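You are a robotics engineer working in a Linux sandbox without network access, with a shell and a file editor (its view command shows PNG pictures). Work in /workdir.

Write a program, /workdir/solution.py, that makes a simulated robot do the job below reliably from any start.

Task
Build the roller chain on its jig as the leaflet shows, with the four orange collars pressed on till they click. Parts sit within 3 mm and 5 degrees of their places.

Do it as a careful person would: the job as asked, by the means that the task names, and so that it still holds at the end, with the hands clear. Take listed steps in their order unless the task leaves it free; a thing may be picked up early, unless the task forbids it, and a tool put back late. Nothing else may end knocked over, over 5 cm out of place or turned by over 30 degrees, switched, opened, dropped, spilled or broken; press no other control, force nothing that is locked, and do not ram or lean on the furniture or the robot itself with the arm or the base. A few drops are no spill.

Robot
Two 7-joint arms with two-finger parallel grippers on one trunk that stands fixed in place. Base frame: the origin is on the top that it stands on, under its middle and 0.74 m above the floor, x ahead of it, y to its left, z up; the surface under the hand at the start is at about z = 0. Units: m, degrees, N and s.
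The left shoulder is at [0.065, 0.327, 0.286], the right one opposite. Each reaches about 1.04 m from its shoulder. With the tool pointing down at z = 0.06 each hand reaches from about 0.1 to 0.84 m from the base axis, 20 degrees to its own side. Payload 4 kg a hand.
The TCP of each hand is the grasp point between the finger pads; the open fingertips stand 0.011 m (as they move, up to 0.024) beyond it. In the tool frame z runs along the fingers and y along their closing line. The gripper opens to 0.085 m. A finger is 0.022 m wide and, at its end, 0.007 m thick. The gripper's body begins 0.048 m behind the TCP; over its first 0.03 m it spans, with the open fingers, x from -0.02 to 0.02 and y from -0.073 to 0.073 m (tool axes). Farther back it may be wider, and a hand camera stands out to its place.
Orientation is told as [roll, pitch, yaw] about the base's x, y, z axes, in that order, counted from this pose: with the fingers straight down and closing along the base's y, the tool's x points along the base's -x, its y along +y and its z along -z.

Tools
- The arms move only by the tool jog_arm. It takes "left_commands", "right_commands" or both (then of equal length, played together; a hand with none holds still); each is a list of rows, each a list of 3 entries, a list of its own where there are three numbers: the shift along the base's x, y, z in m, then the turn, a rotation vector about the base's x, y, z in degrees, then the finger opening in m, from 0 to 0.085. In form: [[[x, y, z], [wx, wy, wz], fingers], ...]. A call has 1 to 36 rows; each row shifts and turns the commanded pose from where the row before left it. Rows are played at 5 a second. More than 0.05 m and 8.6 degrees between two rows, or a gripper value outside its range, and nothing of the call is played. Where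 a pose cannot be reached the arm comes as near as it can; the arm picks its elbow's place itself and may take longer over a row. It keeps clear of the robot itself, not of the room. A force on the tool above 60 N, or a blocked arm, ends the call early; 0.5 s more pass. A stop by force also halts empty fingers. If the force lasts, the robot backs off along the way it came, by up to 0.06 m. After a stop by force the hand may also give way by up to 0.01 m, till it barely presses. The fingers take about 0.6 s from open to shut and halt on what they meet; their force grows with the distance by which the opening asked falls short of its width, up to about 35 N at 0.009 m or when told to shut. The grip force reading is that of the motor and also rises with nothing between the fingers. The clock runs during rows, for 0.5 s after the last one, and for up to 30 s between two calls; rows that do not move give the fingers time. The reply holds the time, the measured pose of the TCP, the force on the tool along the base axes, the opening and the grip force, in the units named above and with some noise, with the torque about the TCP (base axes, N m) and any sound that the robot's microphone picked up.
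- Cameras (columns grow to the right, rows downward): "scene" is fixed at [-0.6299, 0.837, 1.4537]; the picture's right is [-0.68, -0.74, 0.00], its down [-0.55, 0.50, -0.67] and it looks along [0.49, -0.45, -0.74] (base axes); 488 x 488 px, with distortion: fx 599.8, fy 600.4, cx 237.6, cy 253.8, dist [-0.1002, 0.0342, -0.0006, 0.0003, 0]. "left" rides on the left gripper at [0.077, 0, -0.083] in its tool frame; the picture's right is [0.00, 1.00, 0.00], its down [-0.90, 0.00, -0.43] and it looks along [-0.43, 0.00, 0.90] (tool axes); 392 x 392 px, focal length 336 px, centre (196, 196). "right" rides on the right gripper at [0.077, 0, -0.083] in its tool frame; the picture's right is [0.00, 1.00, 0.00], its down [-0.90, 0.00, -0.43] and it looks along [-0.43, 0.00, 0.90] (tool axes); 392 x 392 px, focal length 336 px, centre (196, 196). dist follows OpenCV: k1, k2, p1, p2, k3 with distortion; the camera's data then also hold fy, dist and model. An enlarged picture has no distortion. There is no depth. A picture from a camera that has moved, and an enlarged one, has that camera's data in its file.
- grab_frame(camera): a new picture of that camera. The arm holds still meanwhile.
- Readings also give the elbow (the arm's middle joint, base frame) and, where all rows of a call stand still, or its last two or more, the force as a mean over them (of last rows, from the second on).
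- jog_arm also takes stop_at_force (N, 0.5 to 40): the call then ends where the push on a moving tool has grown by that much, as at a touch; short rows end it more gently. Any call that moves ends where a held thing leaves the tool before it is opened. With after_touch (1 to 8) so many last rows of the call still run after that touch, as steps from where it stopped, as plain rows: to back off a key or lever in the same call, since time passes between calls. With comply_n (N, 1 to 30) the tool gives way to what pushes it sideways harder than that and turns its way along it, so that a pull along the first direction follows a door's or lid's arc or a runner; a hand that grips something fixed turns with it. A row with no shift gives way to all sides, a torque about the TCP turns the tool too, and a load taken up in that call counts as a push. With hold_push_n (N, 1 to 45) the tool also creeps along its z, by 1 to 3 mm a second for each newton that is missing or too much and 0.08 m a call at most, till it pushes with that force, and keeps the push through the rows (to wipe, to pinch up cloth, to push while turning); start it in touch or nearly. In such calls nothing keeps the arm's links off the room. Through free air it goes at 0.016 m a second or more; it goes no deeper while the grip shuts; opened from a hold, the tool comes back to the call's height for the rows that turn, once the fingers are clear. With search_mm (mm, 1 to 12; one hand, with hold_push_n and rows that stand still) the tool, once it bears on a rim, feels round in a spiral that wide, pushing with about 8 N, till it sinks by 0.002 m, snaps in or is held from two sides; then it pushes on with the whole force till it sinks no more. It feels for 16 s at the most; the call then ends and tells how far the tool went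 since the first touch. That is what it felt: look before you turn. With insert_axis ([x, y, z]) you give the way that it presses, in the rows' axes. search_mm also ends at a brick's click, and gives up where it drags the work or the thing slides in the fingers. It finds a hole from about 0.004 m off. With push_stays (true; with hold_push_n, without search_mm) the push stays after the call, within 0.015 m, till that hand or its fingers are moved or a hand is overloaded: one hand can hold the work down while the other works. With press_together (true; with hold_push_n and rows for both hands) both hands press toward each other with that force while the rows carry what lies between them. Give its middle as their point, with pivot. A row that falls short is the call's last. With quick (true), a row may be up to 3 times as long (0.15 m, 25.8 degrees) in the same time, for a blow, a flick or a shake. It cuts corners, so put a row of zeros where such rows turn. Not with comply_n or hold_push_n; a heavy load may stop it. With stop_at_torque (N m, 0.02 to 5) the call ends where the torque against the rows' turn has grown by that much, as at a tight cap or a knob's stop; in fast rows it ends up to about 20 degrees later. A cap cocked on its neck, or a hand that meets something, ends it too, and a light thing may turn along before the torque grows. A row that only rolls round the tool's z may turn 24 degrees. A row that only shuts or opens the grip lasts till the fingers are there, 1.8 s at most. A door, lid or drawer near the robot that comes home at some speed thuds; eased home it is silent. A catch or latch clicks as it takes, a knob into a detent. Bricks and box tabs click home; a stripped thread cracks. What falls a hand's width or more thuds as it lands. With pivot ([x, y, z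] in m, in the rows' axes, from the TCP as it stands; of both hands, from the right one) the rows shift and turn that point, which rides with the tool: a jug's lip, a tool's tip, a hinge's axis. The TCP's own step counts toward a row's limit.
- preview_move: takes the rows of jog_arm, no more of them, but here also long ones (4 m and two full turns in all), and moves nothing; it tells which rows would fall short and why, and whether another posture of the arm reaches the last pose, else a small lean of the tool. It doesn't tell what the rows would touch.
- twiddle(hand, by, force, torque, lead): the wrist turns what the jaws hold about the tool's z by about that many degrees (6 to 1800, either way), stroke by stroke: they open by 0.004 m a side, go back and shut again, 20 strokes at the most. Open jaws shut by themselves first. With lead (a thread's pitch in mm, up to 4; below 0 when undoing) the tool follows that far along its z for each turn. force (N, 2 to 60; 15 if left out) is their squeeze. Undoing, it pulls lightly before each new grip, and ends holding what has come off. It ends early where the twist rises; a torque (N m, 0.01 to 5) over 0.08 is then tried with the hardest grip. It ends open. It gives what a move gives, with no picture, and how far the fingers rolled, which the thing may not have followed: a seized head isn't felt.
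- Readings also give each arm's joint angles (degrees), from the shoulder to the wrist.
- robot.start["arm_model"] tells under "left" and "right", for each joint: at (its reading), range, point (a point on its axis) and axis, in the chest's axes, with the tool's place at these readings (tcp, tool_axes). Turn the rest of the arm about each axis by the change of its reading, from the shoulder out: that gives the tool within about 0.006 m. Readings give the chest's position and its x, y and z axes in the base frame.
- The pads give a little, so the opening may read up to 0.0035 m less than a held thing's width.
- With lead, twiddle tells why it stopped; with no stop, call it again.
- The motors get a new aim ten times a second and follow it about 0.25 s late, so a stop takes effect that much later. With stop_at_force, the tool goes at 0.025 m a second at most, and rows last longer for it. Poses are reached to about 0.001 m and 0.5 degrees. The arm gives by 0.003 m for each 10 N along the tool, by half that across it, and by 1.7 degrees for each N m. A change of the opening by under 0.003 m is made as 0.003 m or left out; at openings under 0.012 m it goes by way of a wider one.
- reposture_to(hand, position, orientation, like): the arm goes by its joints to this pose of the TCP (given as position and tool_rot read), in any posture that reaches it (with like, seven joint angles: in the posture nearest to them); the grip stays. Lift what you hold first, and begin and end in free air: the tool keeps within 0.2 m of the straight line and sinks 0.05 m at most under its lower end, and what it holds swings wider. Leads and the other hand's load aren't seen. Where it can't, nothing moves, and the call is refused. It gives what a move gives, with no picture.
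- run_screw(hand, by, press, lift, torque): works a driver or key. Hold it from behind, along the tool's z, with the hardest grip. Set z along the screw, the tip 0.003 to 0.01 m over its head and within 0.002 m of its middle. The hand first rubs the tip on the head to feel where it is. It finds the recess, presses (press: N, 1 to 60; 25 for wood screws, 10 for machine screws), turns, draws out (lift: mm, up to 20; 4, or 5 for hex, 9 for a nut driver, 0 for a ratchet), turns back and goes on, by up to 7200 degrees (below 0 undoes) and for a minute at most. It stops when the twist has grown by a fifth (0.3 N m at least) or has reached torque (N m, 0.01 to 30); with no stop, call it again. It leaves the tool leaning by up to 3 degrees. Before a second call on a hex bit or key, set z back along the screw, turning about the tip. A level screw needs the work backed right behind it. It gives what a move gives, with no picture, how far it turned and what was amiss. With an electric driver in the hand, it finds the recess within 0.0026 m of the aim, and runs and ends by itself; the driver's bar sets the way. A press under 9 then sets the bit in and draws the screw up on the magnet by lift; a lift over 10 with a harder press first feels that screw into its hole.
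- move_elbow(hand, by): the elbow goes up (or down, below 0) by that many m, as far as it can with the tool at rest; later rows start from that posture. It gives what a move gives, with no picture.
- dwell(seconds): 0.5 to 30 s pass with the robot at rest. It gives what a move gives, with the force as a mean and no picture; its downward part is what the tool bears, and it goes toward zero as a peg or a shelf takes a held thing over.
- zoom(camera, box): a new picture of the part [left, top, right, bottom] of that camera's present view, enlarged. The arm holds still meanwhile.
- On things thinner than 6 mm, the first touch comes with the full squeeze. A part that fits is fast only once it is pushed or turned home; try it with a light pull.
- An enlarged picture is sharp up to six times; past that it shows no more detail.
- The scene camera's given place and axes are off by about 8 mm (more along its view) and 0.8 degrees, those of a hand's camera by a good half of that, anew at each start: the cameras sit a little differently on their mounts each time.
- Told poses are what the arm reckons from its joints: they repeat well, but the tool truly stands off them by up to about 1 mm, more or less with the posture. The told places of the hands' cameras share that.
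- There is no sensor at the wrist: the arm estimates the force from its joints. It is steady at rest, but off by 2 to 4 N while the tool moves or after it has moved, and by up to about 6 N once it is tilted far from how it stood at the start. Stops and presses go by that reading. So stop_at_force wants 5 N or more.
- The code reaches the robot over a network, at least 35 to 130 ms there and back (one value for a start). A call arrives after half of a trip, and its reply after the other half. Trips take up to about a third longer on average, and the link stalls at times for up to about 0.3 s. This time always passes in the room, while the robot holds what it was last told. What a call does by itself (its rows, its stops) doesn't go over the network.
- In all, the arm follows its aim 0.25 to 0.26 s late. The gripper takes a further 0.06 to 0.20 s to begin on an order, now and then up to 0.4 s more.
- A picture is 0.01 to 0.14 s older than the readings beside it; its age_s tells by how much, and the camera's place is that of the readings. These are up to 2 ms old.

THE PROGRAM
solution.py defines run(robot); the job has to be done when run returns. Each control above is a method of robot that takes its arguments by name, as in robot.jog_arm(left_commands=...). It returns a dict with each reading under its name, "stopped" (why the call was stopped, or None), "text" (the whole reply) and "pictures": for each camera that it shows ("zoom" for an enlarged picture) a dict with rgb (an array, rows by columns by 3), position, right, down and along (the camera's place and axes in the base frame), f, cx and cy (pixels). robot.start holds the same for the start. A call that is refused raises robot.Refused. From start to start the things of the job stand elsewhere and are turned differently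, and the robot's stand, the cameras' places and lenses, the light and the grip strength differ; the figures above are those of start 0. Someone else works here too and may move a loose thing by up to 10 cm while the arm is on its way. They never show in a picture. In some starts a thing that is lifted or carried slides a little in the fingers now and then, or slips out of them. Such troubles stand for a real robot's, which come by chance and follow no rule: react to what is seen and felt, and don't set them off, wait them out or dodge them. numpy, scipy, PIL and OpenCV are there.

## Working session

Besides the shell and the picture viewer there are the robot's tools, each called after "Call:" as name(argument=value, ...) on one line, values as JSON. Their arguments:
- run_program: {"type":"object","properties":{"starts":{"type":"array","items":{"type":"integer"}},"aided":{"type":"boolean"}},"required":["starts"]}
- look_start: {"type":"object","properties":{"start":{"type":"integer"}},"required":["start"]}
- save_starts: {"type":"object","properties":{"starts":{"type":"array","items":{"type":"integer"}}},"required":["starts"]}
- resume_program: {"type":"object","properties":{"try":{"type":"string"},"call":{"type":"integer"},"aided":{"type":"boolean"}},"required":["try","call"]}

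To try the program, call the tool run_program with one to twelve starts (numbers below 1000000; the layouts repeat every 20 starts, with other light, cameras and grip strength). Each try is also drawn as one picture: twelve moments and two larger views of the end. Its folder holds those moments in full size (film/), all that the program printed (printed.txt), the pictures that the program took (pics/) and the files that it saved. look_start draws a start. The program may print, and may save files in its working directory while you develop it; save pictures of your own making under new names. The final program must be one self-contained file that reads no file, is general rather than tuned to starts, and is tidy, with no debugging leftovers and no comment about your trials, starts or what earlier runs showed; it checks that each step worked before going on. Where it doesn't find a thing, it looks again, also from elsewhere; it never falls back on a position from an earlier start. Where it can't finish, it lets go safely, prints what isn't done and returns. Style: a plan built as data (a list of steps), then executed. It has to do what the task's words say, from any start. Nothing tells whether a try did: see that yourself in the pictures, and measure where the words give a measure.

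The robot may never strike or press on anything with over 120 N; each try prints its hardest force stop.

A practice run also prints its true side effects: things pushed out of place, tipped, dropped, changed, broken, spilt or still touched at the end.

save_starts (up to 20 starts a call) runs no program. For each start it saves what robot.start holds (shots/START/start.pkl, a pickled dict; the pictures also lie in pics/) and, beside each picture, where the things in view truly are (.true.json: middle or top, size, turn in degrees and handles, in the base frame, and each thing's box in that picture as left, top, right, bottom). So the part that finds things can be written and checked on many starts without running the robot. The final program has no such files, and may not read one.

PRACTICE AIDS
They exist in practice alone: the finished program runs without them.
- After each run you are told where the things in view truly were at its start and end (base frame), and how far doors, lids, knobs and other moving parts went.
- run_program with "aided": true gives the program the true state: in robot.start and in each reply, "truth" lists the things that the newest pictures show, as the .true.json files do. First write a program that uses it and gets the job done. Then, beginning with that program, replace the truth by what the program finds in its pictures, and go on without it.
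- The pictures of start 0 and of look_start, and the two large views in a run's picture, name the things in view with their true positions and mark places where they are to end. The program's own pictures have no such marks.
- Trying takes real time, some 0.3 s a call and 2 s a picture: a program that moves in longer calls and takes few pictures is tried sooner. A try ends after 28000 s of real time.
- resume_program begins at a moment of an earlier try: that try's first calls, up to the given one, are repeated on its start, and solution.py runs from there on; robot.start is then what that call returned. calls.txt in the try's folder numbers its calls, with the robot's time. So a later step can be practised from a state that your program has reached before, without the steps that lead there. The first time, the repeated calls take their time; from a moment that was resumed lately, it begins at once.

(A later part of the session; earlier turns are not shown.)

Call:
run_program(starts=[40,41,42,43,44,45,46,47,48,49])

```text
start 40: the program ran to its end; ended at 1519 s after 468 calls; force stops 0; side effects: none; picture: runs/022_start40/film.png
truly, at the start (base frame, m): chain jig middle [0.27, 0.12, 0.019], turned -90.0 degrees; chain pin middle [0.403, 0.509, 0.034], turned -85.0 degrees; chain pin middle [0.408, 0.458, 0.034], turned -15.0 degrees; chain pin middle [0.412, 0.406, 0.034], turned 55.0 degrees; chain pin middle [0.417, 0.354, 0.034], turned 125.0 degrees; carrier peg middle [0.467, 0.472, 0.04], turned 95.0 degrees; carrier peg middle [0.473, 0.402, 0.04], turned 95.0 degrees; outer plate middle [0.153, -0.155, 0.022], turned -89.0 degrees; outer plate middle [0.154, -0.267, 0.022], turned -89.0 degrees; outer plate middle [0.213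, -0.154, 0.022], turned -89.0 degrees; outer plate middle [0.214, -0.266, 0.022], turned -89.0 degrees; inner link middle [0.445, -0.002, 0.015], turned -116.0 degrees; inner link middle [0.31, -0.247, 0.015], turned -86.0 degrees; inner link middle [0.418, -0.162, 0.015], turned -128.0 degrees; snap collar middle [0.349, 0.505, 0.015], turned 95.0 degrees; snap collar middle [0.353, 0.453, 0.015], turned 95.0 degrees
truly, at the end (base frame, m): chain jig middle [0.27, 0.12, 0.019], turned -90.0 degrees; chain pin middle [0.27, 0.195, 0.042], turned -162.0 degrees; chain pin middle [0.27, 0.145, 0.042], turned -13.0 degrees; chain pin middle [0.27, 0.095, 0.042], turned 55.0 degrees; chain pin middle [0.27, 0.045, 0.042], turned 125.0 degrees; carrier peg middle [0.27, 0.195, 0.075], turned 96.0 degrees; carrier peg middle [0.27, 0.045, 0.075], turned 95.0 degrees; outer plate middle [0.27, 0.07, 0.025], turned -90.0 degrees; outer plate middle [0.27, 0.07, 0.059], turned -90.0 degrees; outer plate middle [0.27, 0.17, 0.025], turned -90.0 degrees; outer plate middle [0.27, 0.17, 0.059], turned -90.0 degrees; inner link middle [0.27, 0.22, 0.042], turned -90.0 degrees; inner link middle [0.27, 0.02, 0.042], turned -90.0 degrees; inner link middle [0.27, 0.12, 0.042], turned -90.0 degrees; snap collar middle [0.27, 0.195, 0.067], turned 95.0 degrees; snap collar middle [0.27, 0.145, 0.067], turned 94.0 degrees

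start 41: the program ran to its end; ended at 944 s after 442 calls; force stops 0; side effects: none; picture: runs/022_start41/film.png
truly, at the start (base frame, m): chain jig middle [0.27, 0.32, 0.019], turned -90.0 degrees; chain pin middle [0.236, 0.75, 0.034], turned -106.0 degrees; chain pin middle [0.221, 0.7, 0.034], turned -36.0 degrees; chain pin middle [0.207, 0.65, 0.034], turned 34.0 degrees; chain pin middle [0.192, 0.6, 0.034], turned 104.0 degrees; carrier peg middle [0.281, 0.691, 0.04], turned 74.0 degrees; carrier peg middle [0.262, 0.624, 0.04], turned 74.0 degrees; outer plate middle [0.234, 0.054, 0.022], turned -99.0 degrees; outer plate middle [0.217, -0.057, 0.022], turned -99.0 degrees; outer plate middle [0.293, 0.045, 0.022], turned -99.0 degrees; outer plate middle [0.276, -0.066, 0.022], turned -99.0 degrees; inner link middle [0.377, 0.059, 0.015], turned -81.0 degrees; inner link middle [0.405, -0.093, 0.015], turned -101.0 degrees; inner link middle [0.492, 0.039, 0.015], turned -113.0 degrees; snap collar middle [0.183, 0.765, 0.015], turned 74.0 degrees; snap collar middle [0.168, 0.715, 0.015], turned 74.0 degrees
truly, at the end (base frame, m): chain jig middle [0.27, 0.32, 0.019], turned -90.0 degrees; chain pin middle [0.27, 0.345, 0.042], turned -92.0 degrees; chain pin middle [0.27, 0.295, 0.042], turned -38.0 degrees; chain pin middle [0.27, 0.245, 0.042], turned -71.0 degrees; chain pin middle [0.27, 0.395, 0.042], turned 102.0 degrees; carrier peg middle [0.27, 0.245, 0.075], turned 73.0 degrees; carrier peg middle [0.27, 0.395, 0.075], turned 58.0 degrees; outer plate middle [0.27, 0.37, 0.025], turned 90.0 degrees; outer plate middle [0.27, 0.37, 0.059], turned 90.0 degrees; outer plate middle [0.269, 0.27, 0.025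], turned -90.0 degrees; outer plate middle [0.27, 0.27, 0.059], turned -90.0 degrees; inner link middle [0.27, 0.42, 0.042], turned -90.0 degrees; inner link middle [0.27, 0.22, 0.042], turned -90.0 degrees; inner link middle [0.27, 0.32, 0.042], turned 90.0 degrees; snap collar middle [0.27, 0.295, 0.067], turned 74.0 degrees; snap collar middle [0.27, 0.245, 0.067], turned -36.0 degrees
inner link 4-B: the left arm was stopped: stopped in row 3 (left hand): the held thing left the tool; the commanded pose is now the measured one
inner link 4-B: the left arm was stopped: stopped in row 8 (left hand): the held thing left the tool; the commanded pose is now the measured one

start 42: the program ran to its end; ended at 1015 s after 431 calls; force stops 0; side effects: none; picture: runs/022_start42/film.png
truly, at the start (base frame, m): chain jig middle [0.27, 0.22, 0.019], turned -90.0 degrees; chain pin middle [0.307, 0.614, 0.034], turned -115.0 degrees; chain pin middle [0.285, 0.567, 0.034], turned -45.0 degrees; chain pin middle [0.263, 0.52, 0.034], turned 25.0 degrees; chain pin middle [0.241, 0.473, 0.034], turned 95.0 degrees; carrier peg middle [0.343, 0.55, 0.04], turned 65.0 degrees; carrier peg middle [0.313, 0.487, 0.04], turned 65.0 degrees; outer plate middle [0.14, -0.083, 0.022], turned -59.0 degrees; outer plate middle [0.197, -0.18, 0.022], turned -59.0 degrees; outer plate middle [0.192, -0.053, 0.022], turned -59.0 degrees; outer plate middle [0.249, -0.149, 0.022], turned -59.0 degrees; inner link middle [0.349, -0.039, 0.015], turned -95.0 degrees; inner link middle [0.366, -0.154, 0.015], turned -106.0 degrees; inner link middle [0.466, -0.113, 0.015], turned -88.0 degrees; snap collar middle [0.257, 0.638, 0.015], turned 65.0 degrees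; snap collar middle [0.235, 0.591, 0.015], turned 65.0 degrees
truly, at the end (base frame, m): chain jig middle [0.27, 0.22, 0.019], turned -90.0 degrees; carrier peg middle [0.27, 0.295, 0.075], turned 20.0 degrees; carrier peg middle [0.27, 0.145, 0.075], turned 63.0 degrees; outer plate middle [0.27, 0.27, 0.059], turned 90.0 degrees; outer plate middle [0.27, 0.17, 0.059], turned -90.0 degrees; outer plate middle [0.27, 0.27, 0.025], turned 90.0 degrees; outer plate middle [0.27, 0.17, 0.025], turned -89.0 degrees; inner link middle [0.27, 0.32, 0.042], turned 90.0 degrees; inner link middle [0.27, 0.12, 0.042], turned -90.0 degrees; inner link middle [0.27, 0.22, 0.042], turned -90.0 degrees; snap collar middle [0.27, 0.245, 0.067], turned 51.0 degrees; snap collar middle [0.27, 0.295, 0.067], turned 5.0 degrees; snap collar middle [0.27, 0.145, 0.067], turned 64.0 degrees; snap collar middle [0.27, 0.195, 0.067], turned 66.0 degrees; pin board middle [0.274, 0.544, 0.018], turned -115.0 degrees; setting ring middle [0.39, -0.49, 0.009], turned -90.0 degrees
upper plate 3-4: the right arm was stopped: stopped in row 7 (right hand): the held thing left the tool; the commanded pose is now the measured one
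collar 3: the left arm was stopped: stopped in row 8 (left hand): the held thing left the tool; the commanded pose is now the measured one

start 43: the program ran to its end; ended at 932 s after 386 calls; force stops 0; side effects: none; picture: runs/022_start43/film.png
truly, at the start (base frame, m): chain jig middle [0.27, 0.02, 0.019], turned -90.0 degrees; chain pin middle [0.245, 0.454, 0.034], turned -67.0 degrees; chain pin middle [0.265, 0.406, 0.034], turned 3.0 degrees; chain pin middle [0.285, 0.358, 0.034], turned 73.0 degrees; chain pin middle [0.305, 0.31, 0.034], turned 143.0 degrees; carrier peg middle [0.317, 0.437, 0.04], turned 113.0 degrees; carrier peg middle [0.344, 0.373, 0.04], turned 113.0 degrees; outer plate middle [0.184, -0.226, 0.022], turned -101.0 degrees; outer plate middle [0.163, -0.336, 0.022], turned -101.0 degrees; outer plate middle [0.243, -0.237, 0.022], turned -101.0 degrees; outer plate middle [0.222, -0.347, 0.022], turned -101.0 degrees; inner link middle [0.357, -0.225, 0.015], turned -106.0 degrees; inner link middle [0.522, -0.229, 0.015], turned -73.0 degrees; inner link middle [0.395, -0.342, 0.015], turned -60.0 degrees; snap collar middle [0.194, 0.432, 0.015], turned 113.0 degrees; snap collar middle [0.214, 0.385, 0.015], turned 113.0 degrees
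truly, at the end (base frame, m): chain jig middle [0.27, 0.02, 0.019], turned -90.0 degrees; chain pin middle [0.27, 0.045, 0.042], turned 73.0 degrees; chain pin middle [0.27, 0.095, 0.042], turned 141.0 degrees; carrier peg middle [0.27, -0.055, 0.075], turned 113.0 degrees; carrier peg middle [0.27, 0.096, 0.075], turned 113.0 degrees; outer plate middle [0.27, -0.03, 0.025], turned -90.0 degrees; outer plate middle [0.27, -0.03, 0.059], turned -90.0 degrees; outer plate middle [0.27, 0.07, 0.025], turned -90.0 degrees; outer plate middle [0.27, 0.07, 0.059], turned -90.0 degrees; inner link middle [0.27, -0.08, 0.042], turned -90.0 degrees; inner link middle [0.27, 0.12, 0.042], turned -90.0 degrees; inner link middle [0.27, 0.02, 0.042], turned -90.0 degrees; snap collar middle [0.27, -0.005, 0.067], turned 114.0 degrees; snap collar middle [0.27, -0.055, 0.067], turned 115.0 degrees; snap collar middle [0.27, 0.045, 0.067], turned 112.0 degrees; setting ring middle [0.37, -0.605, 0.009], turned -115.0 degrees

start 44: the program ran to its end; ended at 927 s after 387 calls; force stops 0; side effects: none; picture: runs/022_start44/film.png
truly, at the start (base frame, m): chain jig middle [0.27, 0.02, 0.019], turned -90.0 degrees; chain pin middle [0.374, 0.414, 0.034], turned -123.0 degrees; chain pin middle [0.346, 0.37, 0.034], turned -53.0 degrees; chain pin middle [0.318, 0.326, 0.034], turned 17.0 degrees; chain pin middle [0.289, 0.283, 0.034], turned 87.0 degrees; carrier peg middle [0.401, 0.345, 0.04], turned 57.0 degrees; carrier peg middle [0.363, 0.286, 0.04], turned 57.0 degrees; outer plate middle [0.185, -0.253, 0.022], turned -89.0 degrees; outer plate middle [0.188, -0.365, 0.022], turned -89.0 degrees; outer plate middle [0.245, -0.252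, 0.022], turned -89.0 degrees; outer plate middle [0.248, -0.363, 0.022], turned -89.0 degrees; inner link middle [0.334, -0.23, 0.015], turned -116.0 degrees; inner link middle [0.357, -0.356, 0.015], turned -84.0 degrees; inner link middle [0.425, -0.258, 0.015], turned -113.0 degrees; snap collar middle [0.328, 0.444, 0.015], turned 57.0 degrees; snap collar middle [0.3, 0.4, 0.015], turned 57.0 degrees
truly, at the end (base frame, m): chain jig middle [0.27, 0.02, 0.019], turned -90.0 degrees; chain pin middle [0.27, -0.005, 0.042], turned -51.0 degrees; chain pin middle [0.27, 0.095, 0.042], turned 5.0 degrees; carrier peg middle [0.27, -0.055, 0.075], turned 57.0 degrees; carrier peg middle [0.27, 0.095, 0.075], turned 57.0 degrees; outer plate middle [0.27, -0.03, 0.059], turned -90.0 degrees; outer plate middle [0.27, 0.07, 0.059], turned 90.0 degrees; outer plate middle [0.27, 0.07, 0.025], turned 90.0 degrees; inner link middle [0.27, 0.02, 0.042], turned 90.0 degrees; inner link middle [0.27, 0.12, 0.042], turned 90.0 degrees; inner link middle [0.27, -0.08, 0.042], turned -90.0 degrees; snap collar middle [0.27, -0.005, 0.067], turned 57.0 degrees; snap collar middle [0.27, 0.045, 0.067], turned 54.0 degrees; snap collar middle [0.27, 0.095, 0.067], turned 57.0 degrees; snap collar middle [0.27, -0.055, 0.067], turned 57.0 degrees; setting ring middle [0.37, -0.605, 0.009], turned -115.0 degrees

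start 45: the program ran to its end; ended at 1015 s after 438 calls; force stops 0; side effects: none; picture: runs/022_start45/film.png
truly, at the start (base frame, m): chain jig middle [0.27, 0.32, 0.019], turned -90.0 degrees; chain pin middle [0.198, 0.743, 0.034], turned -62.0 degrees; chain pin middle [0.222, 0.697, 0.034], turned 8.0 degrees; chain pin middle [0.247, 0.651, 0.034], turned 78.0 degrees; chain pin middle [0.272, 0.605, 0.034], turned 148.0 degrees; carrier peg middle [0.271, 0.733, 0.04], turned 118.0 degrees; carrier peg middle [0.304, 0.672, 0.04], turned 118.0 degrees; outer plate middle [0.199, 0.055, 0.022], turned -71.0 degrees; outer plate middle [0.236, -0.051, 0.022], turned -71.0 degrees; outer plate middle [0.256, 0.075, 0.022], turned -71.0 degrees; outer plate middle [0.292, -0.031, 0.022], turned -71.0 degrees; inner link middle [0.39, 0.086, 0.015], turned -103.0 degrees; inner link middle [0.384, -0.102, 0.015], turned -119.0 degrees; inner link middle [0.534, 0.045, 0.015], turned -59.0 degrees; snap collar middle [0.149, 0.716, 0.015], turned 118.0 degrees; snap collar middle [0.174, 0.671, 0.015], turned 118.0 degrees
truly, at the end (base frame, m): chain jig middle [0.27, 0.32, 0.019], turned -90.0 degrees; chain pin middle [0.27, 0.245, 0.042], turned -75.0 degrees; chain pin middle [0.27, 0.345, 0.042], turned 9.0 degrees; carrier peg middle [0.27, 0.245, 0.075], turned 119.0 degrees; carrier peg middle [0.27, 0.395, 0.075], turned 131.0 degrees; outer plate middle [0.27, 0.27, 0.025], turned -90.0 degrees; outer plate middle [0.27, 0.27, 0.059], turned 90.0 degrees; outer plate middle [0.27, 0.37, 0.059], turned 90.0 degrees; outer plate middle [0.27, 0.37, 0.025], turned 90.0 degrees; inner link middle [0.27, 0.32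, 0.042], turned 90.0 degrees; inner link middle [0.27, 0.42, 0.042], turned -90.0 degrees; inner link middle [0.27, 0.22, 0.042], turned 90.0 degrees; snap collar middle [0.27, 0.345, 0.067], turned 103.0 degrees; snap collar middle [0.27, 0.295, 0.067], turned 106.0 degrees; snap collar middle [0.27, 0.395, 0.067], turned 97.0 degrees; snap collar middle [0.27, 0.245, 0.067], turned 56.0 degrees
inner link A-1: the left arm was stopped: stopped in row 12 (left hand): the held thing left the tool; the commanded pose is now the measured one
inner link 2-3: the right arm was stopped: stopped in row 4 (right hand): the held thing left the tool; the commanded pose is now the measured one

start 46: the program ran to its end; ended at 787 s after 382 calls; force stops 0; side effects: none; picture: runs/022_start46/film.png
truly, at the start (base frame, m): chain jig middle [0.27, 0.32, 0.019], turned -90.0 degrees; chain pin middle [0.248, 0.705, 0.034], turned -111.0 degrees; chain pin middle [0.229, 0.657, 0.034], turned -41.0 degrees; chain pin middle [0.211, 0.608, 0.034], turned 29.0 degrees; chain pin middle [0.192, 0.56, 0.034], turned 99.0 degrees; carrier peg middle [0.289, 0.644, 0.04], turned 69.0 degrees; carrier peg middle [0.264, 0.578, 0.04], turned 69.0 degrees; outer plate middle [0.268, 0.013, 0.022], turned -90.0 degrees; outer plate middle [0.268, -0.099, 0.022], turned -90.0 degrees; outer plate middle [0.328, 0.013, 0.022], turned -90.0 degrees; outer plate middle [0.328, -0.099, 0.022], turned -90.0 degrees; inner link middle [0.395, 0.152, 0.015], turned -84.0 degrees; inner link middle [0.424, -0.089, 0.015], turned -117.0 degrees; inner link middle [0.481, 0.018, 0.015], turned -105.0 degrees; snap collar middle [0.197, 0.725, 0.015], turned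 69.0 degrees; snap collar middle [0.178, 0.677, 0.015], turned 69.0 degrees
truly, at the end (base frame, m): chain jig middle [0.27, 0.32, 0.019], turned -90.0 degrees; chain pin middle [0.27, 0.295, 0.042], turned -127.0 degrees; chain pin middle [0.27, 0.345, 0.042], turned -40.0 degrees; chain pin middle [0.27, 0.395, 0.042], turned -45.0 degrees; carrier peg middle [0.27, 0.395, 0.075], turned 69.0 degrees; carrier peg middle [0.27, 0.245, 0.075], turned 69.0 degrees; outer plate middle [0.27, 0.27, 0.059], turned -90.0 degrees; outer plate middle [0.27, 0.37, 0.059], turned -90.0 degrees; inner link middle [0.27, 0.22, 0.042], turned -90.0 degrees; inner link middle [0.27, 0.32, 0.042], turned -90.0 degrees; inner link middle [0.27, 0.42, 0.042], turned -90.0 degrees; snap collar middle [0.27, 0.295, 0.067], turned 69.0 degrees; snap collar middle [0.27, 0.345, 0.067], turned 37.0 degrees; snap collar middle [0.27, 0.395, 0.067], turned 42.0 degrees; snap collar middle [0.27, 0.245, 0.067], turned 28.0 degrees; pin board middle [0.22, 0.633, 0.018], turned -111.0 degrees

start 47: the program ran to its end; ended at 920 s after 404 calls; force stops 0; side effects: none; picture: runs/022_start47/film.png
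truly, at the start (base frame, m): chain jig middle [0.27, 0.02, 0.019], turned -90.0 degrees; chain pin middle [0.362, 0.449, 0.034], turned -82.0 degrees; chain pin middle [0.369, 0.398, 0.034], turned -12.0 degrees; chain pin middle [0.376, 0.346, 0.034], turned 58.0 degrees; chain pin middle [0.383, 0.294, 0.034], turned 128.0 degrees; carrier peg middle [0.427, 0.414, 0.04], turned 98.0 degrees; carrier peg middle [0.436, 0.345, 0.04], turned 98.0 degrees; outer plate middle [0.177, -0.228, 0.022], turned -86.0 degrees; outer plate middle [0.185, -0.34, 0.022], turned -86.0 degrees; outer plate middle [0.237, -0.224, 0.022], turned -86.0 degrees; outer plate middle [0.245, -0.336, 0.022], turned -86.0 degrees; inner link middle [0.37, -0.214, 0.015], turned -105.0 degrees; inner link middle [0.39, -0.33, 0.015], turned -100.0 degrees; inner link middle [0.518, -0.295, 0.015], turned -119.0 degrees; snap collar middle [0.307, 0.442, 0.015], turned 98.0 degrees; snap collar middle [0.314, 0.39, 0.015], turned 98.0 degrees
truly, at the end (base frame, m): chain jig middle [0.27, 0.02, 0.019], turned -90.0 degrees; chain pin middle [0.27, 0.045, 0.042], turned 56.0 degrees; chain pin middle [0.27, -0.055, 0.042], turned 100.0 degrees; carrier peg middle [0.27, 0.095, 0.075], turned 97.0 degrees; carrier peg middle [0.27, -0.055, 0.075], turned 97.0 degrees; outer plate middle [0.27, -0.03, 0.059], turned -90.0 degrees; outer plate middle [0.27, 0.07, 0.059], turned 90.0 degrees; outer plate middle [0.27, -0.03, 0.025], turned -90.0 degrees; outer plate middle [0.27, 0.07, 0.025], turned -90.0 degrees; inner link middle [0.27, -0.08, 0.042], turned -90.0 degrees; inner link middle [0.27, 0.12, 0.042], turned -90.0 degrees; inner link middle [0.27, 0.02, 0.042], turned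 90.0 degrees; snap collar middle [0.27, -0.005, 0.067], turned 98.0 degrees; snap collar middle [0.27, 0.045, 0.067], turned 98.0 degrees; snap collar middle [0.27, 0.095, 0.067], turned 97.0 degrees; snap collar middle [0.27, -0.055, 0.067], turned 111.0 degrees
lower plate 1-2: the left arm was stopped: stopped in row 4 (left hand): the held thing left the tool; the commanded pose is now the measured one

start 48: the program ran to its end; ended at 1125 s after 501 calls; force stops 0; side effects: none; picture: runs/022_start48/film.png
truly, at the start (base frame, m): chain jig middle [0.27, 0.32, 0.019], turned -90.0 degrees; chain pin middle [0.279, 0.708, 0.034], turned -122.0 degrees; chain pin middle [0.251, 0.664, 0.034], turned -52.0 degrees; chain pin middle [0.224, 0.619, 0.034], turned 18.0 degrees; carrier peg middle [0.307, 0.639, 0.04], turned 58.0 degrees; carrier peg middle [0.27, 0.58, 0.04], turned 58.0 degrees; outer plate middle [0.129, 0.051, 0.022], turned -57.0 degrees; outer plate middle [0.19, -0.042, 0.022], turned -57.0 degrees; outer plate middle [0.179, 0.084, 0.022], turned -57.0 degrees; outer plate middle [0.24, -0.009, 0.022], turned -57.0 degrees; inner link middle [0.381, 0.092, 0.015], turned -72.0 degrees; inner link middle [0.381, -0.053, 0.015], turned -92.0 degrees; inner link middle [0.494, 0.021, 0.015], turned -70.0 degrees; snap collar middle [0.232, 0.737, 0.015], turned 58.0 degrees; snap collar middle [0.204, 0.693, 0.015], turned 58.0 degrees; snap collar middle [0.177, 0.649, 0.015], turned 58.0 degrees
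truly, at the end (base frame, m): chain jig middle [0.27, 0.32, 0.019], turned -90.0 degrees; chain pin middle [0.27, 0.345, 0.042], turned -40.0 degrees; chain pin middle [0.27, 0.295, 0.042], turned -51.0 degrees; chain pin middle [0.27, 0.245, 0.042], turned -85.0 degrees; carrier peg middle [0.27, 0.246, 0.075], turned 57.0 degrees; carrier peg middle [0.27, 0.396, 0.075], turned 57.0 degrees; outer plate middle [0.27, 0.27, 0.059], turned -90.0 degrees; outer plate middle [0.27, 0.37, 0.059], turned 90.0 degrees; outer plate middle [0.27, 0.37, 0.025], turned 90.0 degrees; outer plate middle [0.27, 0.27, 0.025], turned 90.0 degrees; inner link middle [0.27, 0.42, 0.042], turned 90.0 degrees; inner link middle [0.27, 0.32, 0.042], turned -90.0 degrees; inner link middle [0.27, 0.22, 0.042], turned 90.0 degrees; snap collar middle [0.27, 0.295, 0.067], turned 57.0 degrees; snap collar middle [0.27, 0.245, 0.067], turned -45.0 degrees; snap collar middle [0.27, 0.345, 0.067], turned 58.0 degrees
pin 3: the left arm was stopped: stopped in row 16 (left hand): the held thing left the tool; the commanded pose is now the measured one
upper plate 1-2: the right arm was stopped: stopped in row 8 (right hand): the held thing left the tool; the commanded pose is now the measured one
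upper plate 3-4: the outer plate is not where it was
upper plate 3-4: the fingers met something beside the outer plate
upper plate 3-4: the fingers met something beside the outer plate
upper plate 3-4: the fingers met something beside the outer plate

start 49: the program ran to its end; ended at 1049 s after 431 calls; force stops 0; side effects: none; picture: runs/022_start49/film.png
truly, at the start (base frame, m): chain jig middle [0.27, 0.02, 0.019], turned -90.0 degrees; chain pin middle [0.305, 0.431, 0.034], turned -78.0 degrees; chain pin middle [0.316, 0.38, 0.034], turned -8.0 degrees; chain pin middle [0.327, 0.329, 0.034], turned 62.0 degrees; chain pin middle [0.338, 0.278, 0.034], turned 132.0 degrees; carrier peg middle [0.373, 0.401, 0.04], turned 102.0 degrees; carrier peg middle [0.387, 0.333, 0.04], turned 102.0 degrees; outer plate middle [0.174, -0.256, 0.022], turned -71.0 degrees; outer plate middle [0.211, -0.361, 0.022], turned -71.0 degrees; outer plate middle [0.23, -0.236, 0.022], turned -71.0 degrees; outer plate middle [0.267, -0.342, 0.022], turned -71.0 degrees; inner link middle [0.384, -0.136, 0.015], turned -119.0 degrees; inner link middle [0.385, -0.354, 0.015], turned -70.0 degrees; inner link middle [0.531, -0.203, 0.015], turned -93.0 degrees; snap collar middle [0.251, 0.419, 0.015], turned 102.0 degrees; snap collar middle [0.262, 0.368, 0.015], turned 102.0 degrees
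truly, at the end (base frame, m): chain jig middle [0.27, 0.02, 0.019], turned -90.0 degrees; chain pin middle [0.27, -0.055, 0.042], turned 105.0 degrees; carrier peg middle [0.27, 0.095, 0.075], turned 103.0 degrees; carrier peg middle [0.27, -0.055, 0.075], turned 103.0 degrees; outer plate middle [0.27, 0.07, 0.059], turned -90.0 degrees; outer plate middle [0.27, -0.03, 0.059], turned 90.0 degrees; outer plate middle [0.27, 0.07, 0.025], turned -90.0 degrees; inner link middle [0.27, -0.08, 0.042], turned 90.0 degrees; inner link middle [0.27, 0.02, 0.042], turned -90.0 degrees; inner link middle [0.27, 0.12, 0.042], turned 90.0 degrees; snap collar middle [0.27, 0.045, 0.067], turned 100.0 degrees; snap collar middle [0.27, 0.095, 0.067], turned 106.0 degrees; snap collar middle [0.27, -0.005, 0.067], turned 97.0 degrees; snap collar middle [0.27, -0.055, 0.067], turned 102.0 degrees; setting ring middle [0.37, -0.605, 0.009], turned -115.0 degrees; setting ring middle [0.27, -0.62, 0.009], turned -65.0 degrees
lower plate 1-2: the fingers do not hold the outer plate
inner link 2-3: the right arm was stopped: stopped in row 24 (right hand): the held thing left the tool; the commanded pose is now the measured one
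```

```bash
cd /workdir; for i in 40 41 42 43 44 45 46 47 48 49; do echo "== $i: $(grep -c RETRY runs/022_start$i/log.txt) retries; $(grep -c snap runs/022_start$i/log.txt) snaps; $(tail -3 runs/022_start$i/log.txt | grep -o 'DONE\|TROUBLE\|CRASH') $(tail -1 runs/022_start$i/log.txt)"; grep "DONE\|TROUBLE\|CRASH\|STRAIGHTEN\|PRESS\|ELBOW\|miss" runs/022_start$i/log.txt | cut -c1-150; done; cat runs/022_start40/printed.txt; grep STEP runs/022_start40/log.txt
```

```text
== 40: 0 retries; 4 snaps; DONE [c468  v180 1518.9] rss 241 cpu 1443.031960925
[c20   v12    33.6]    STRAIGHTEN [-80.6, -19.4, -92.8, 99.0, 5.4, 85.2, -101.9]
[c30   v16    55.7]      ELBOW <[271.4, 25.2, 219.4] y90.6 l19.9 r0.1> [-111.  -32. -169.   83.    4.   82. -150.] [0.122, -0.114, 0.642]
[c32   v17    56.9]    STRAIGHTEN [-110.5, -32.1, -168.8, 83.1, 4.3, 82.5, -149.7]
[c40   v19    80.3]      ELBOW <[269.9, 25.8, 104.4] y-119.3 l-0.1 r0.1> [ 44.  32. -22. 109.  17.  42. -15.] [0.223, -0.1819, 0.6451]
[c48   v22    91.6]      ELBOW <[270.1, 26.2, 104.4] y0.6 l-0.1 r-0.1> [ 47.  31. -17. 109.  13.  42. 109.] [0.211, -0.176, 0.6469]
[c56   v25   109.4]      ELBOW <[330.3, -580.6, 340.0] y149.9 l-0.1 r0.1> [ 84. -13. 117.  93.  12.  81.   2.] [0.0651, -0.4202, 0.6971]
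[c84   v39   223.6]      ELBOW <[330.4, 580.4, 340.9] y-119.8 l0.0 r0.2> [ 87. -11. 123.  93.  10.  81. -25.] [0.0709, 0.4089, 0.6992]
[c85   v39   224.8]    STRAIGHTEN [83.6, -13.1, 117.0, 93.1, 11.8, 81.1, 2.1]
[c142  v72   788.2]    STRAIGHTEN [86.7, -11.5, 122.6, 93.1, 9.7, 80.7, -25.3]
[c149  v76   799.6]    STRAIGHTEN [-81.2, -20.5, -92.2, 98.8, 4.6, 85.4, -100.9]
[c229  v102  990.1]      ELBOW <[215.0, -152.8, 107.6] y90.6 l-0.1 r0.0> [ 63.  40. -14.  90.  12.  52.   8.] [0.1851, 0.0929, 0.6099]
[c467  v180 1514.7] DONE
== 41: 2 retries; 4 snaps; DONE [c442  v156  944.0] rss 241 cpu 218.270045954
[c20   v12    30.8]    STRAIGHTEN [-80.6, -19.8, -92.5, 99.2, 5.3, 84.9, -101.7]
[c34   v18    58.9]      ELBOW <[274.8, 223.2, 104.9] y-119.7 l-0.1 r0.1> [ 62.  50. -14.  69.  12.  63. -16.] [0.217, -0.0498, 0.5578]
[c44   v22    72.4]      ELBOW <[275.0, 223.7, 104.5] y0.4 l0.1 r0.1> [ 61.  50. -15.  69.  13.  62. 104.] [0.2191, -0.0509, 0.5581]
[c216  v81   467.4]      ELBOW <[329.3, -580.3, 340.2] y150.2 l0.0 r0.0> [ 84. -12. 119.  93.  11.  81.   3.] [0.066, -0.4151, 0.698]
[c235  v87   510.4]      ELBOW <[376.2, 95.4, 119.3] y90.0 l25.6 r0.0> [  2.  26. -20. 125. -37.  26. 103.] [0.2429, 0.329, 0.6651]
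[c294  v108  655.4]    STRAIGHTEN [84.0, -12.5, 118.3, 93.2, 11.1, 81.0, 3.3]
[c441  v156  941.0] DONE
== 42: 2 retries; 4 snaps; DONE [c431  v152 1015.3] rss 236 cpu 348.698335929
[c20   v12    33.2]    STRAIGHTEN [-81.1, -20.1, -92.8, 98.9, 5.1, 85.3, -101.4]
[c30   v16    55.4]      ELBOW <[273.9, 120.1, 219.9] y90.7 l20.0 r0.1> [-109.  -44. -171.   61.    3.   94. -153.] [0.1399, -0.0479, 0.588]
[c32   v17    56.6]    STRAIGHTEN [-109.4, -44.0, -171.4, 60.6, 3.0, 93.7, -153.0]
[c40   v19    81.3]      ELBOW <[274.3, 120.5, 105.3] y-119.3 l0.1 r0.1> [ 54.  40. -18.  92.  15.  51. -16.] [0.2231, -0.1201, 0.6122]
[c48   v22    92.5]      ELBOW <[274.2, 120.7, 105.7] y0.5 l0.0 r0.2> [ 56.  39. -14.  92.  11.  50. 107.] [0.212, -0.1159, 0.6139]
[c56   v25   112.8]      ELBOW <[331.1, -581.4, 340.5] y150.0 l0.0 r0.0> [ 87. -12. 123.  93.  10.  81.   4.] [0.071, -0.4111, 0.699]
[c148  v58   317.9]    STRAIGHTEN [87.0, -11.9, 122.2, 92.8, 10.2, 81.0, 4.2]
[c159  v60   347.4]      ELBOW <[326.0, 269.8, 137.8] y-90.0 l-0.1 r0.5> [ 60.  58. -19.  47.  17.  78.  16.] [0.2442, -0.0271, 0.5119]
[c190  v70   408.9]      ELBOW <[349.5, -39.1, 107.0] y-6.7 l0.1 r-0.1> [ 35.  30. -14. 109.  10.  42. 119.] [0.2349, -0.2139, 0.651]
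[c290  v104  664.4]      ELBOW <[215.0, 175.7, 109.7] y-89.1 l-20.8 r0.1> [ 85.  56.  21.  59. -10.  87.  23.] [0.099, 0.0179, 0.5189]
[c430  v152 1011.2] DONE
== 43: 0 retries; 4 snaps; DONE [c386  v136  931.7] rss 235 cpu 477.577483003
[c20   v12    34.3]    STRAIGHTEN [-81.2, -19.1, -93.9, 98.9, 6.1, 85.3, -103.0]
[c30   v16    54.4]      ELBOW <[270.0, -79.6, 220.0] y90.3 l20.2 r-0.1> [-107.  -22. -157.  101.    4.   74. -142.] [0.0889, -0.1711, 0.6751]
[c32   v17    55.5]    STRAIGHTEN [-106.5, -22.1, -156.6, 101.3, 4.4, 74.0, -142.0]
[c42   v20    79.7]      ELBOW <[269.7, -79.5, 99.9] y-89.9 l-15.1 r0.1> [ 44.  31. -19. 114.  22.  52.  13.] [0.2179, -0.1841, 0.648]
[c146  v58   352.1]      ELBOW <[242.1, -237.6, 107.7] y79.6 l-0.1 r-0.1> [ 66.  50. -12.  68.  10.  63.  22.] [0.1938, 0.039, 0.5581]
[c385  v136  927.1] DONE
== 44: 0 retries; 4 snaps; DONE [c387  v136  927.5] rss 236 cpu 386.914786927
[c17   v8     37.0]      ELBOW <[330.5, 265.4, 346.7] y-89.6 l25.7 r0.1> [ -96.   -9. -121.   99.   16.   87. -117.] [0.0529, 0.2582, 0.7009]
[c22   v12    38.1]    STRAIGHTEN [-96.2, -9.0, -121.0, 99.1, 15.6, 87.4, -116.9]
[c32   v16    59.8]      ELBOW <[273.5, -79.0, 220.1] y90.3 l20.0 r0.1> [-108.  -22. -157.  101.    4.   74. -142.] [0.0919, -0.1709, 0.675]
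[c34   v17    61.0]    STRAIGHTEN [-107.7, -22.2, -157.3, 100.9, 4.5, 74.0, -141.6]
[c44   v20    85.5]      ELBOW <[273.7, -78.5, 99.5] y-89.3 l-15.1 r-0.2> [ 45.  31. -17. 113.  20.  52.  15.] [0.2171, -0.1809, 0.647]
[c386  v136  923.4] DONE
== 45: 2 retries; 4 snaps; DONE [c438  v162 1015.1] rss 241 cpu 549.637518184
[c20   v12    29.6]    STRAIGHTEN [-80.4, -19.5, -92.6, 99.1, 5.6, 85.0, -102.3]
[c34   v18    56.3]      ELBOW <[261.5, 220.7, 104.6] y-121.3 l0.0 r0.1> [ 62.  49. -16.  71.  13.  62. -20.] [0.2139, -0.052, 0.5618]
[c289  v114  746.7]      ELBOW <[255.5, 77.2, 106.7] y108.6 l-11.9 r0.2> [ 41.  29. -20. 115.  15.  50.   1.] [0.2162, 0.203, 0.6561]
[c317  v122  801.2]      ELBOW <[269.6, 211.1, 140.1] y-89.1 l-0.3 r0.0> [ 61.  46. -15.  70.  12.  66.  14.] [0.2102, -0.0678, 0.579]
[c437  v162 1011.9] DONE
== 46: 0 retries; 4 snaps; DONE [c382  v135  787.1] rss 241 cpu 151.578858952
[c20   v12    30.6]    STRAIGHTEN [-80.7, -19.5, -93.0, 99.1, 5.6, 85.2, -102.2]
[c34   v18    58.6]      ELBOW <[269.1, 216.4, 104.3] y-121.8 l0.1 r0.1> [ 63.  48. -12.  72.  10.  61. -18.] [0.207, -0.0519, 0.5662]
[c44   v22    72.1]      ELBOW <[269.3, 215.9, 104.7] y-1.6 l-0.1 r0.0> [ 62.  49. -13.  72.  11.  61. 102.] [0.2109, -0.0539, 0.5651]
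[c252  v93   537.6]    STRAIGHTEN [76.2, -19.7, 100.8, 93.3, 19.4, 83.3, -6.8]
[c381  v135  783.7] DONE
== 47: 1 retries; 4 snaps; DONE [c404  v144  920.3] rss 236 cpu 358.282607042
[c20   v12    35.3]    STRAIGHTEN [-80.4, -21.3, -90.2, 99.1, 3.7, 85.0, -99.6]
[c30   v16    55.4]      ELBOW <[273.1, -82.2, 219.6] y90.6 l20.1 r-0.1> [-107.  -22. -157.  102.    5.   74. -141.] [0.0901, -0.1731, 0.6749]
[c32   v17    56.6]    STRAIGHTEN [-107.2, -21.9, -156.8, 101.5, 4.7, 73.6, -141.4]
[c42   v20    80.8]      ELBOW <[273.3, -80.9, 99.6] y-89.5 l-15.0 r0.0> [ 44.  31. -18. 114.  22.  52.  14.] [0.2189, -0.1851, 0.6479]
[c162  v64   354.1]      ELBOW <[257.8, -169.2, 119.3] y60.1 l25.4 r-0.1> [ 44.  38. -17. 100. -22.  34.  81.] [0.246, 0.156, 0.62]
[c403  v144  916.4] DONE
== 48: 6 retries; 4 snaps; DONE [c501  v177 1124.9] rss 240 cpu 428.739480576
[c20   v12    30.7]    STRAIGHTEN [-80.8, -19.2, -93.0, 99.0, 5.6, 85.1, -101.9]
[c34   v18    57.4]      ELBOW <[272.3, 221.3, 104.4] y-120.3 l0.1 r0.1> [ 61.  50. -15.  70.  13.  62. -18.] [0.218, -0.052, 0.5601]
[c44   v22    70.2]      ELBOW <[273.2, 221.5, 105.2] y-0.5 l0.1 r0.1> [ 63.  49. -12.  70.  10.  62. 104.] [0.2101, -0.05, 0.561]
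[c121  v51   272.2]      ELBOW <[281.5, 409.7, 123.0] y120.0 l25.5 r0.1> [ 97. -19. 148. 140. -24.  36. 132.] [0.0932, 0.46, 0.6852]
[c123  v52   273.3]    STRAIGHTEN [97.0, -19.0, 147.7, 140.2, -23.8, 35.7, 132.3]
[c129  v53   335.0]      ELBOW <[316.0, 372.0, 99.6] y154.3 l-45.2 r-0.5> [ -2.  46. -14. 104.  21.  78.   1.] [0.358, 0.3481, 0.582]
[c139  v56   356.8]      ELBOW <[499.6, 658.6, 124.8] y120.0 l52.0 r-0.1> [-65.  61. -12.  64. -35.  85. 129.] [0.212, 0.666, 0.489]
[c232  v84   556.5]      ELBOW <[325.1, 220.3, 141.4] y-89.5 l-0.1 r0.0> [ 58.  50. -13.  62.  10.  70.  20.] [0.2319, -0.06, 0.5591]
[c298  v106  706.8]      ELBOW <[138.0, 34.8, 119.5] y-30.1 l25.8 r-0.1> [ 46.  27. -14. 121. -33.  38. 119.] [0.1959, -0.1951, 0.6601]
[c345  v127  826.6]      ELBOW <[198.1, -37.2, 111.0] y30.0 l25.5 r0.0> [ 41.  31. -12. 114. -29.  43. 121.] [0.2272, 0.1909, 0.646]
[c351  v129  844.2]      ELBOW <[167.9, -51.4, 96.7] y123.3 l-12.1 r-0.2> [ 86.  36.  21. 102. -17.  57.   1.] [0.084, 0.0799, 0.6231]
[c392  v141  934.8]      ELBOW <[204.2, 695.5, 106.7] y-89.9 l-3.0 r0.0> [-53.  30.  22. 111. -17.  45.  -4.] [0.1811, 0.5029, 0.6499]
[c500  v177 1121.9] DONE
== 49: 2 retries; 4 snaps; DONE [c431  v153 1049.2] rss 235 cpu 418.997946911
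[c17   v8     37.6]      ELBOW <[330.8, 266.7, 347.4] y-90.0 l25.8 r0.3> [ -96.   -9. -121.   99.   16.   87. -117.] [0.052, 0.2599, 0.7011]
[c22   v12    38.9]    STRAIGHTEN [-95.8, -8.7, -120.9, 99.3, 16.1, 87.3, -117.0]
[c32   v16    60.7]      ELBOW <[270.3, -81.4, 219.7] y89.7 l20.0 r-0.2> [-108.  -22. -158.  102.    5.   74. -143.] [0.0921, -0.175, 0.6761]
[c34   v17    62.1]    STRAIGHTEN [-108.0, -21.7, -158.3, 101.6, 4.9, 73.8, -142.9]
[c44   v20    87.2]      ELBOW <[270.2, -81.0, 99.7] y-90.0 l-15.1 r0.0> [ 44.  31. -18. 114.  21.  52.  14.] [0.217, -0.184, 0.6481]
[c157  v60   345.8]      ELBOW <[248.4, -210.0, 191.9] y59.9 l25.4 r0.1> [ 48.  34. -18.  88. -16.  46.  69.] [0.2231, 0.1579, 0.6338]
[c241  v90   563.5]      ELBOW <[372.5, -63.8, 117.9] y-90.1 l25.4 r-0.1> [  6.  27. -22. 123. -34.  24.  95.] [0.2491, -0.315, 0.6609]
[c374  v134  917.9]      ELBOW <[286.6, 73.1, 128.6] y60.1 l25.6 r0.0> [  6.  25. -26. 125. -27.  35. 113.] [0.2341, 0.318, 0.669]
[c430  v153 1045.3] DONE
[c77   v35   151.8] STEP pin 1 62
[c173  v84   887.8] STEP pin 2 1245
[c191  v90   919.2] STEP pin 3 1248
[c209  v96   950.6] STEP pin 4 1250
[c227  v102  982.0] STEP lower plate 1-2 1252
[c247  v108 1020.0] STEP lower plate 3-4 1255
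[c266  v114 1068.2] STEP inner link A-1 1266
[c284  v120 1100.6] STEP inner link 2-3 1268
[c302  v126 1134.2] STEP inner link 4-B 1270
[c321  v132 1174.6] STEP upper plate 1-2 1273
[c340  v138 1241.9] STEP upper plate 3-4 1334
[c358  v144 1301.3] STEP collar 1 1410
[c377  v150 1340.5] STEP collar 2 1416
[c395  v156 1376.1] STEP collar 3 1423
[c413  v162 1411.9] STEP collar 4 1429
[c431  v168 1448.8] STEP peg 1 1436
[c449  v174 1481.4] STEP peg 4 1440
```

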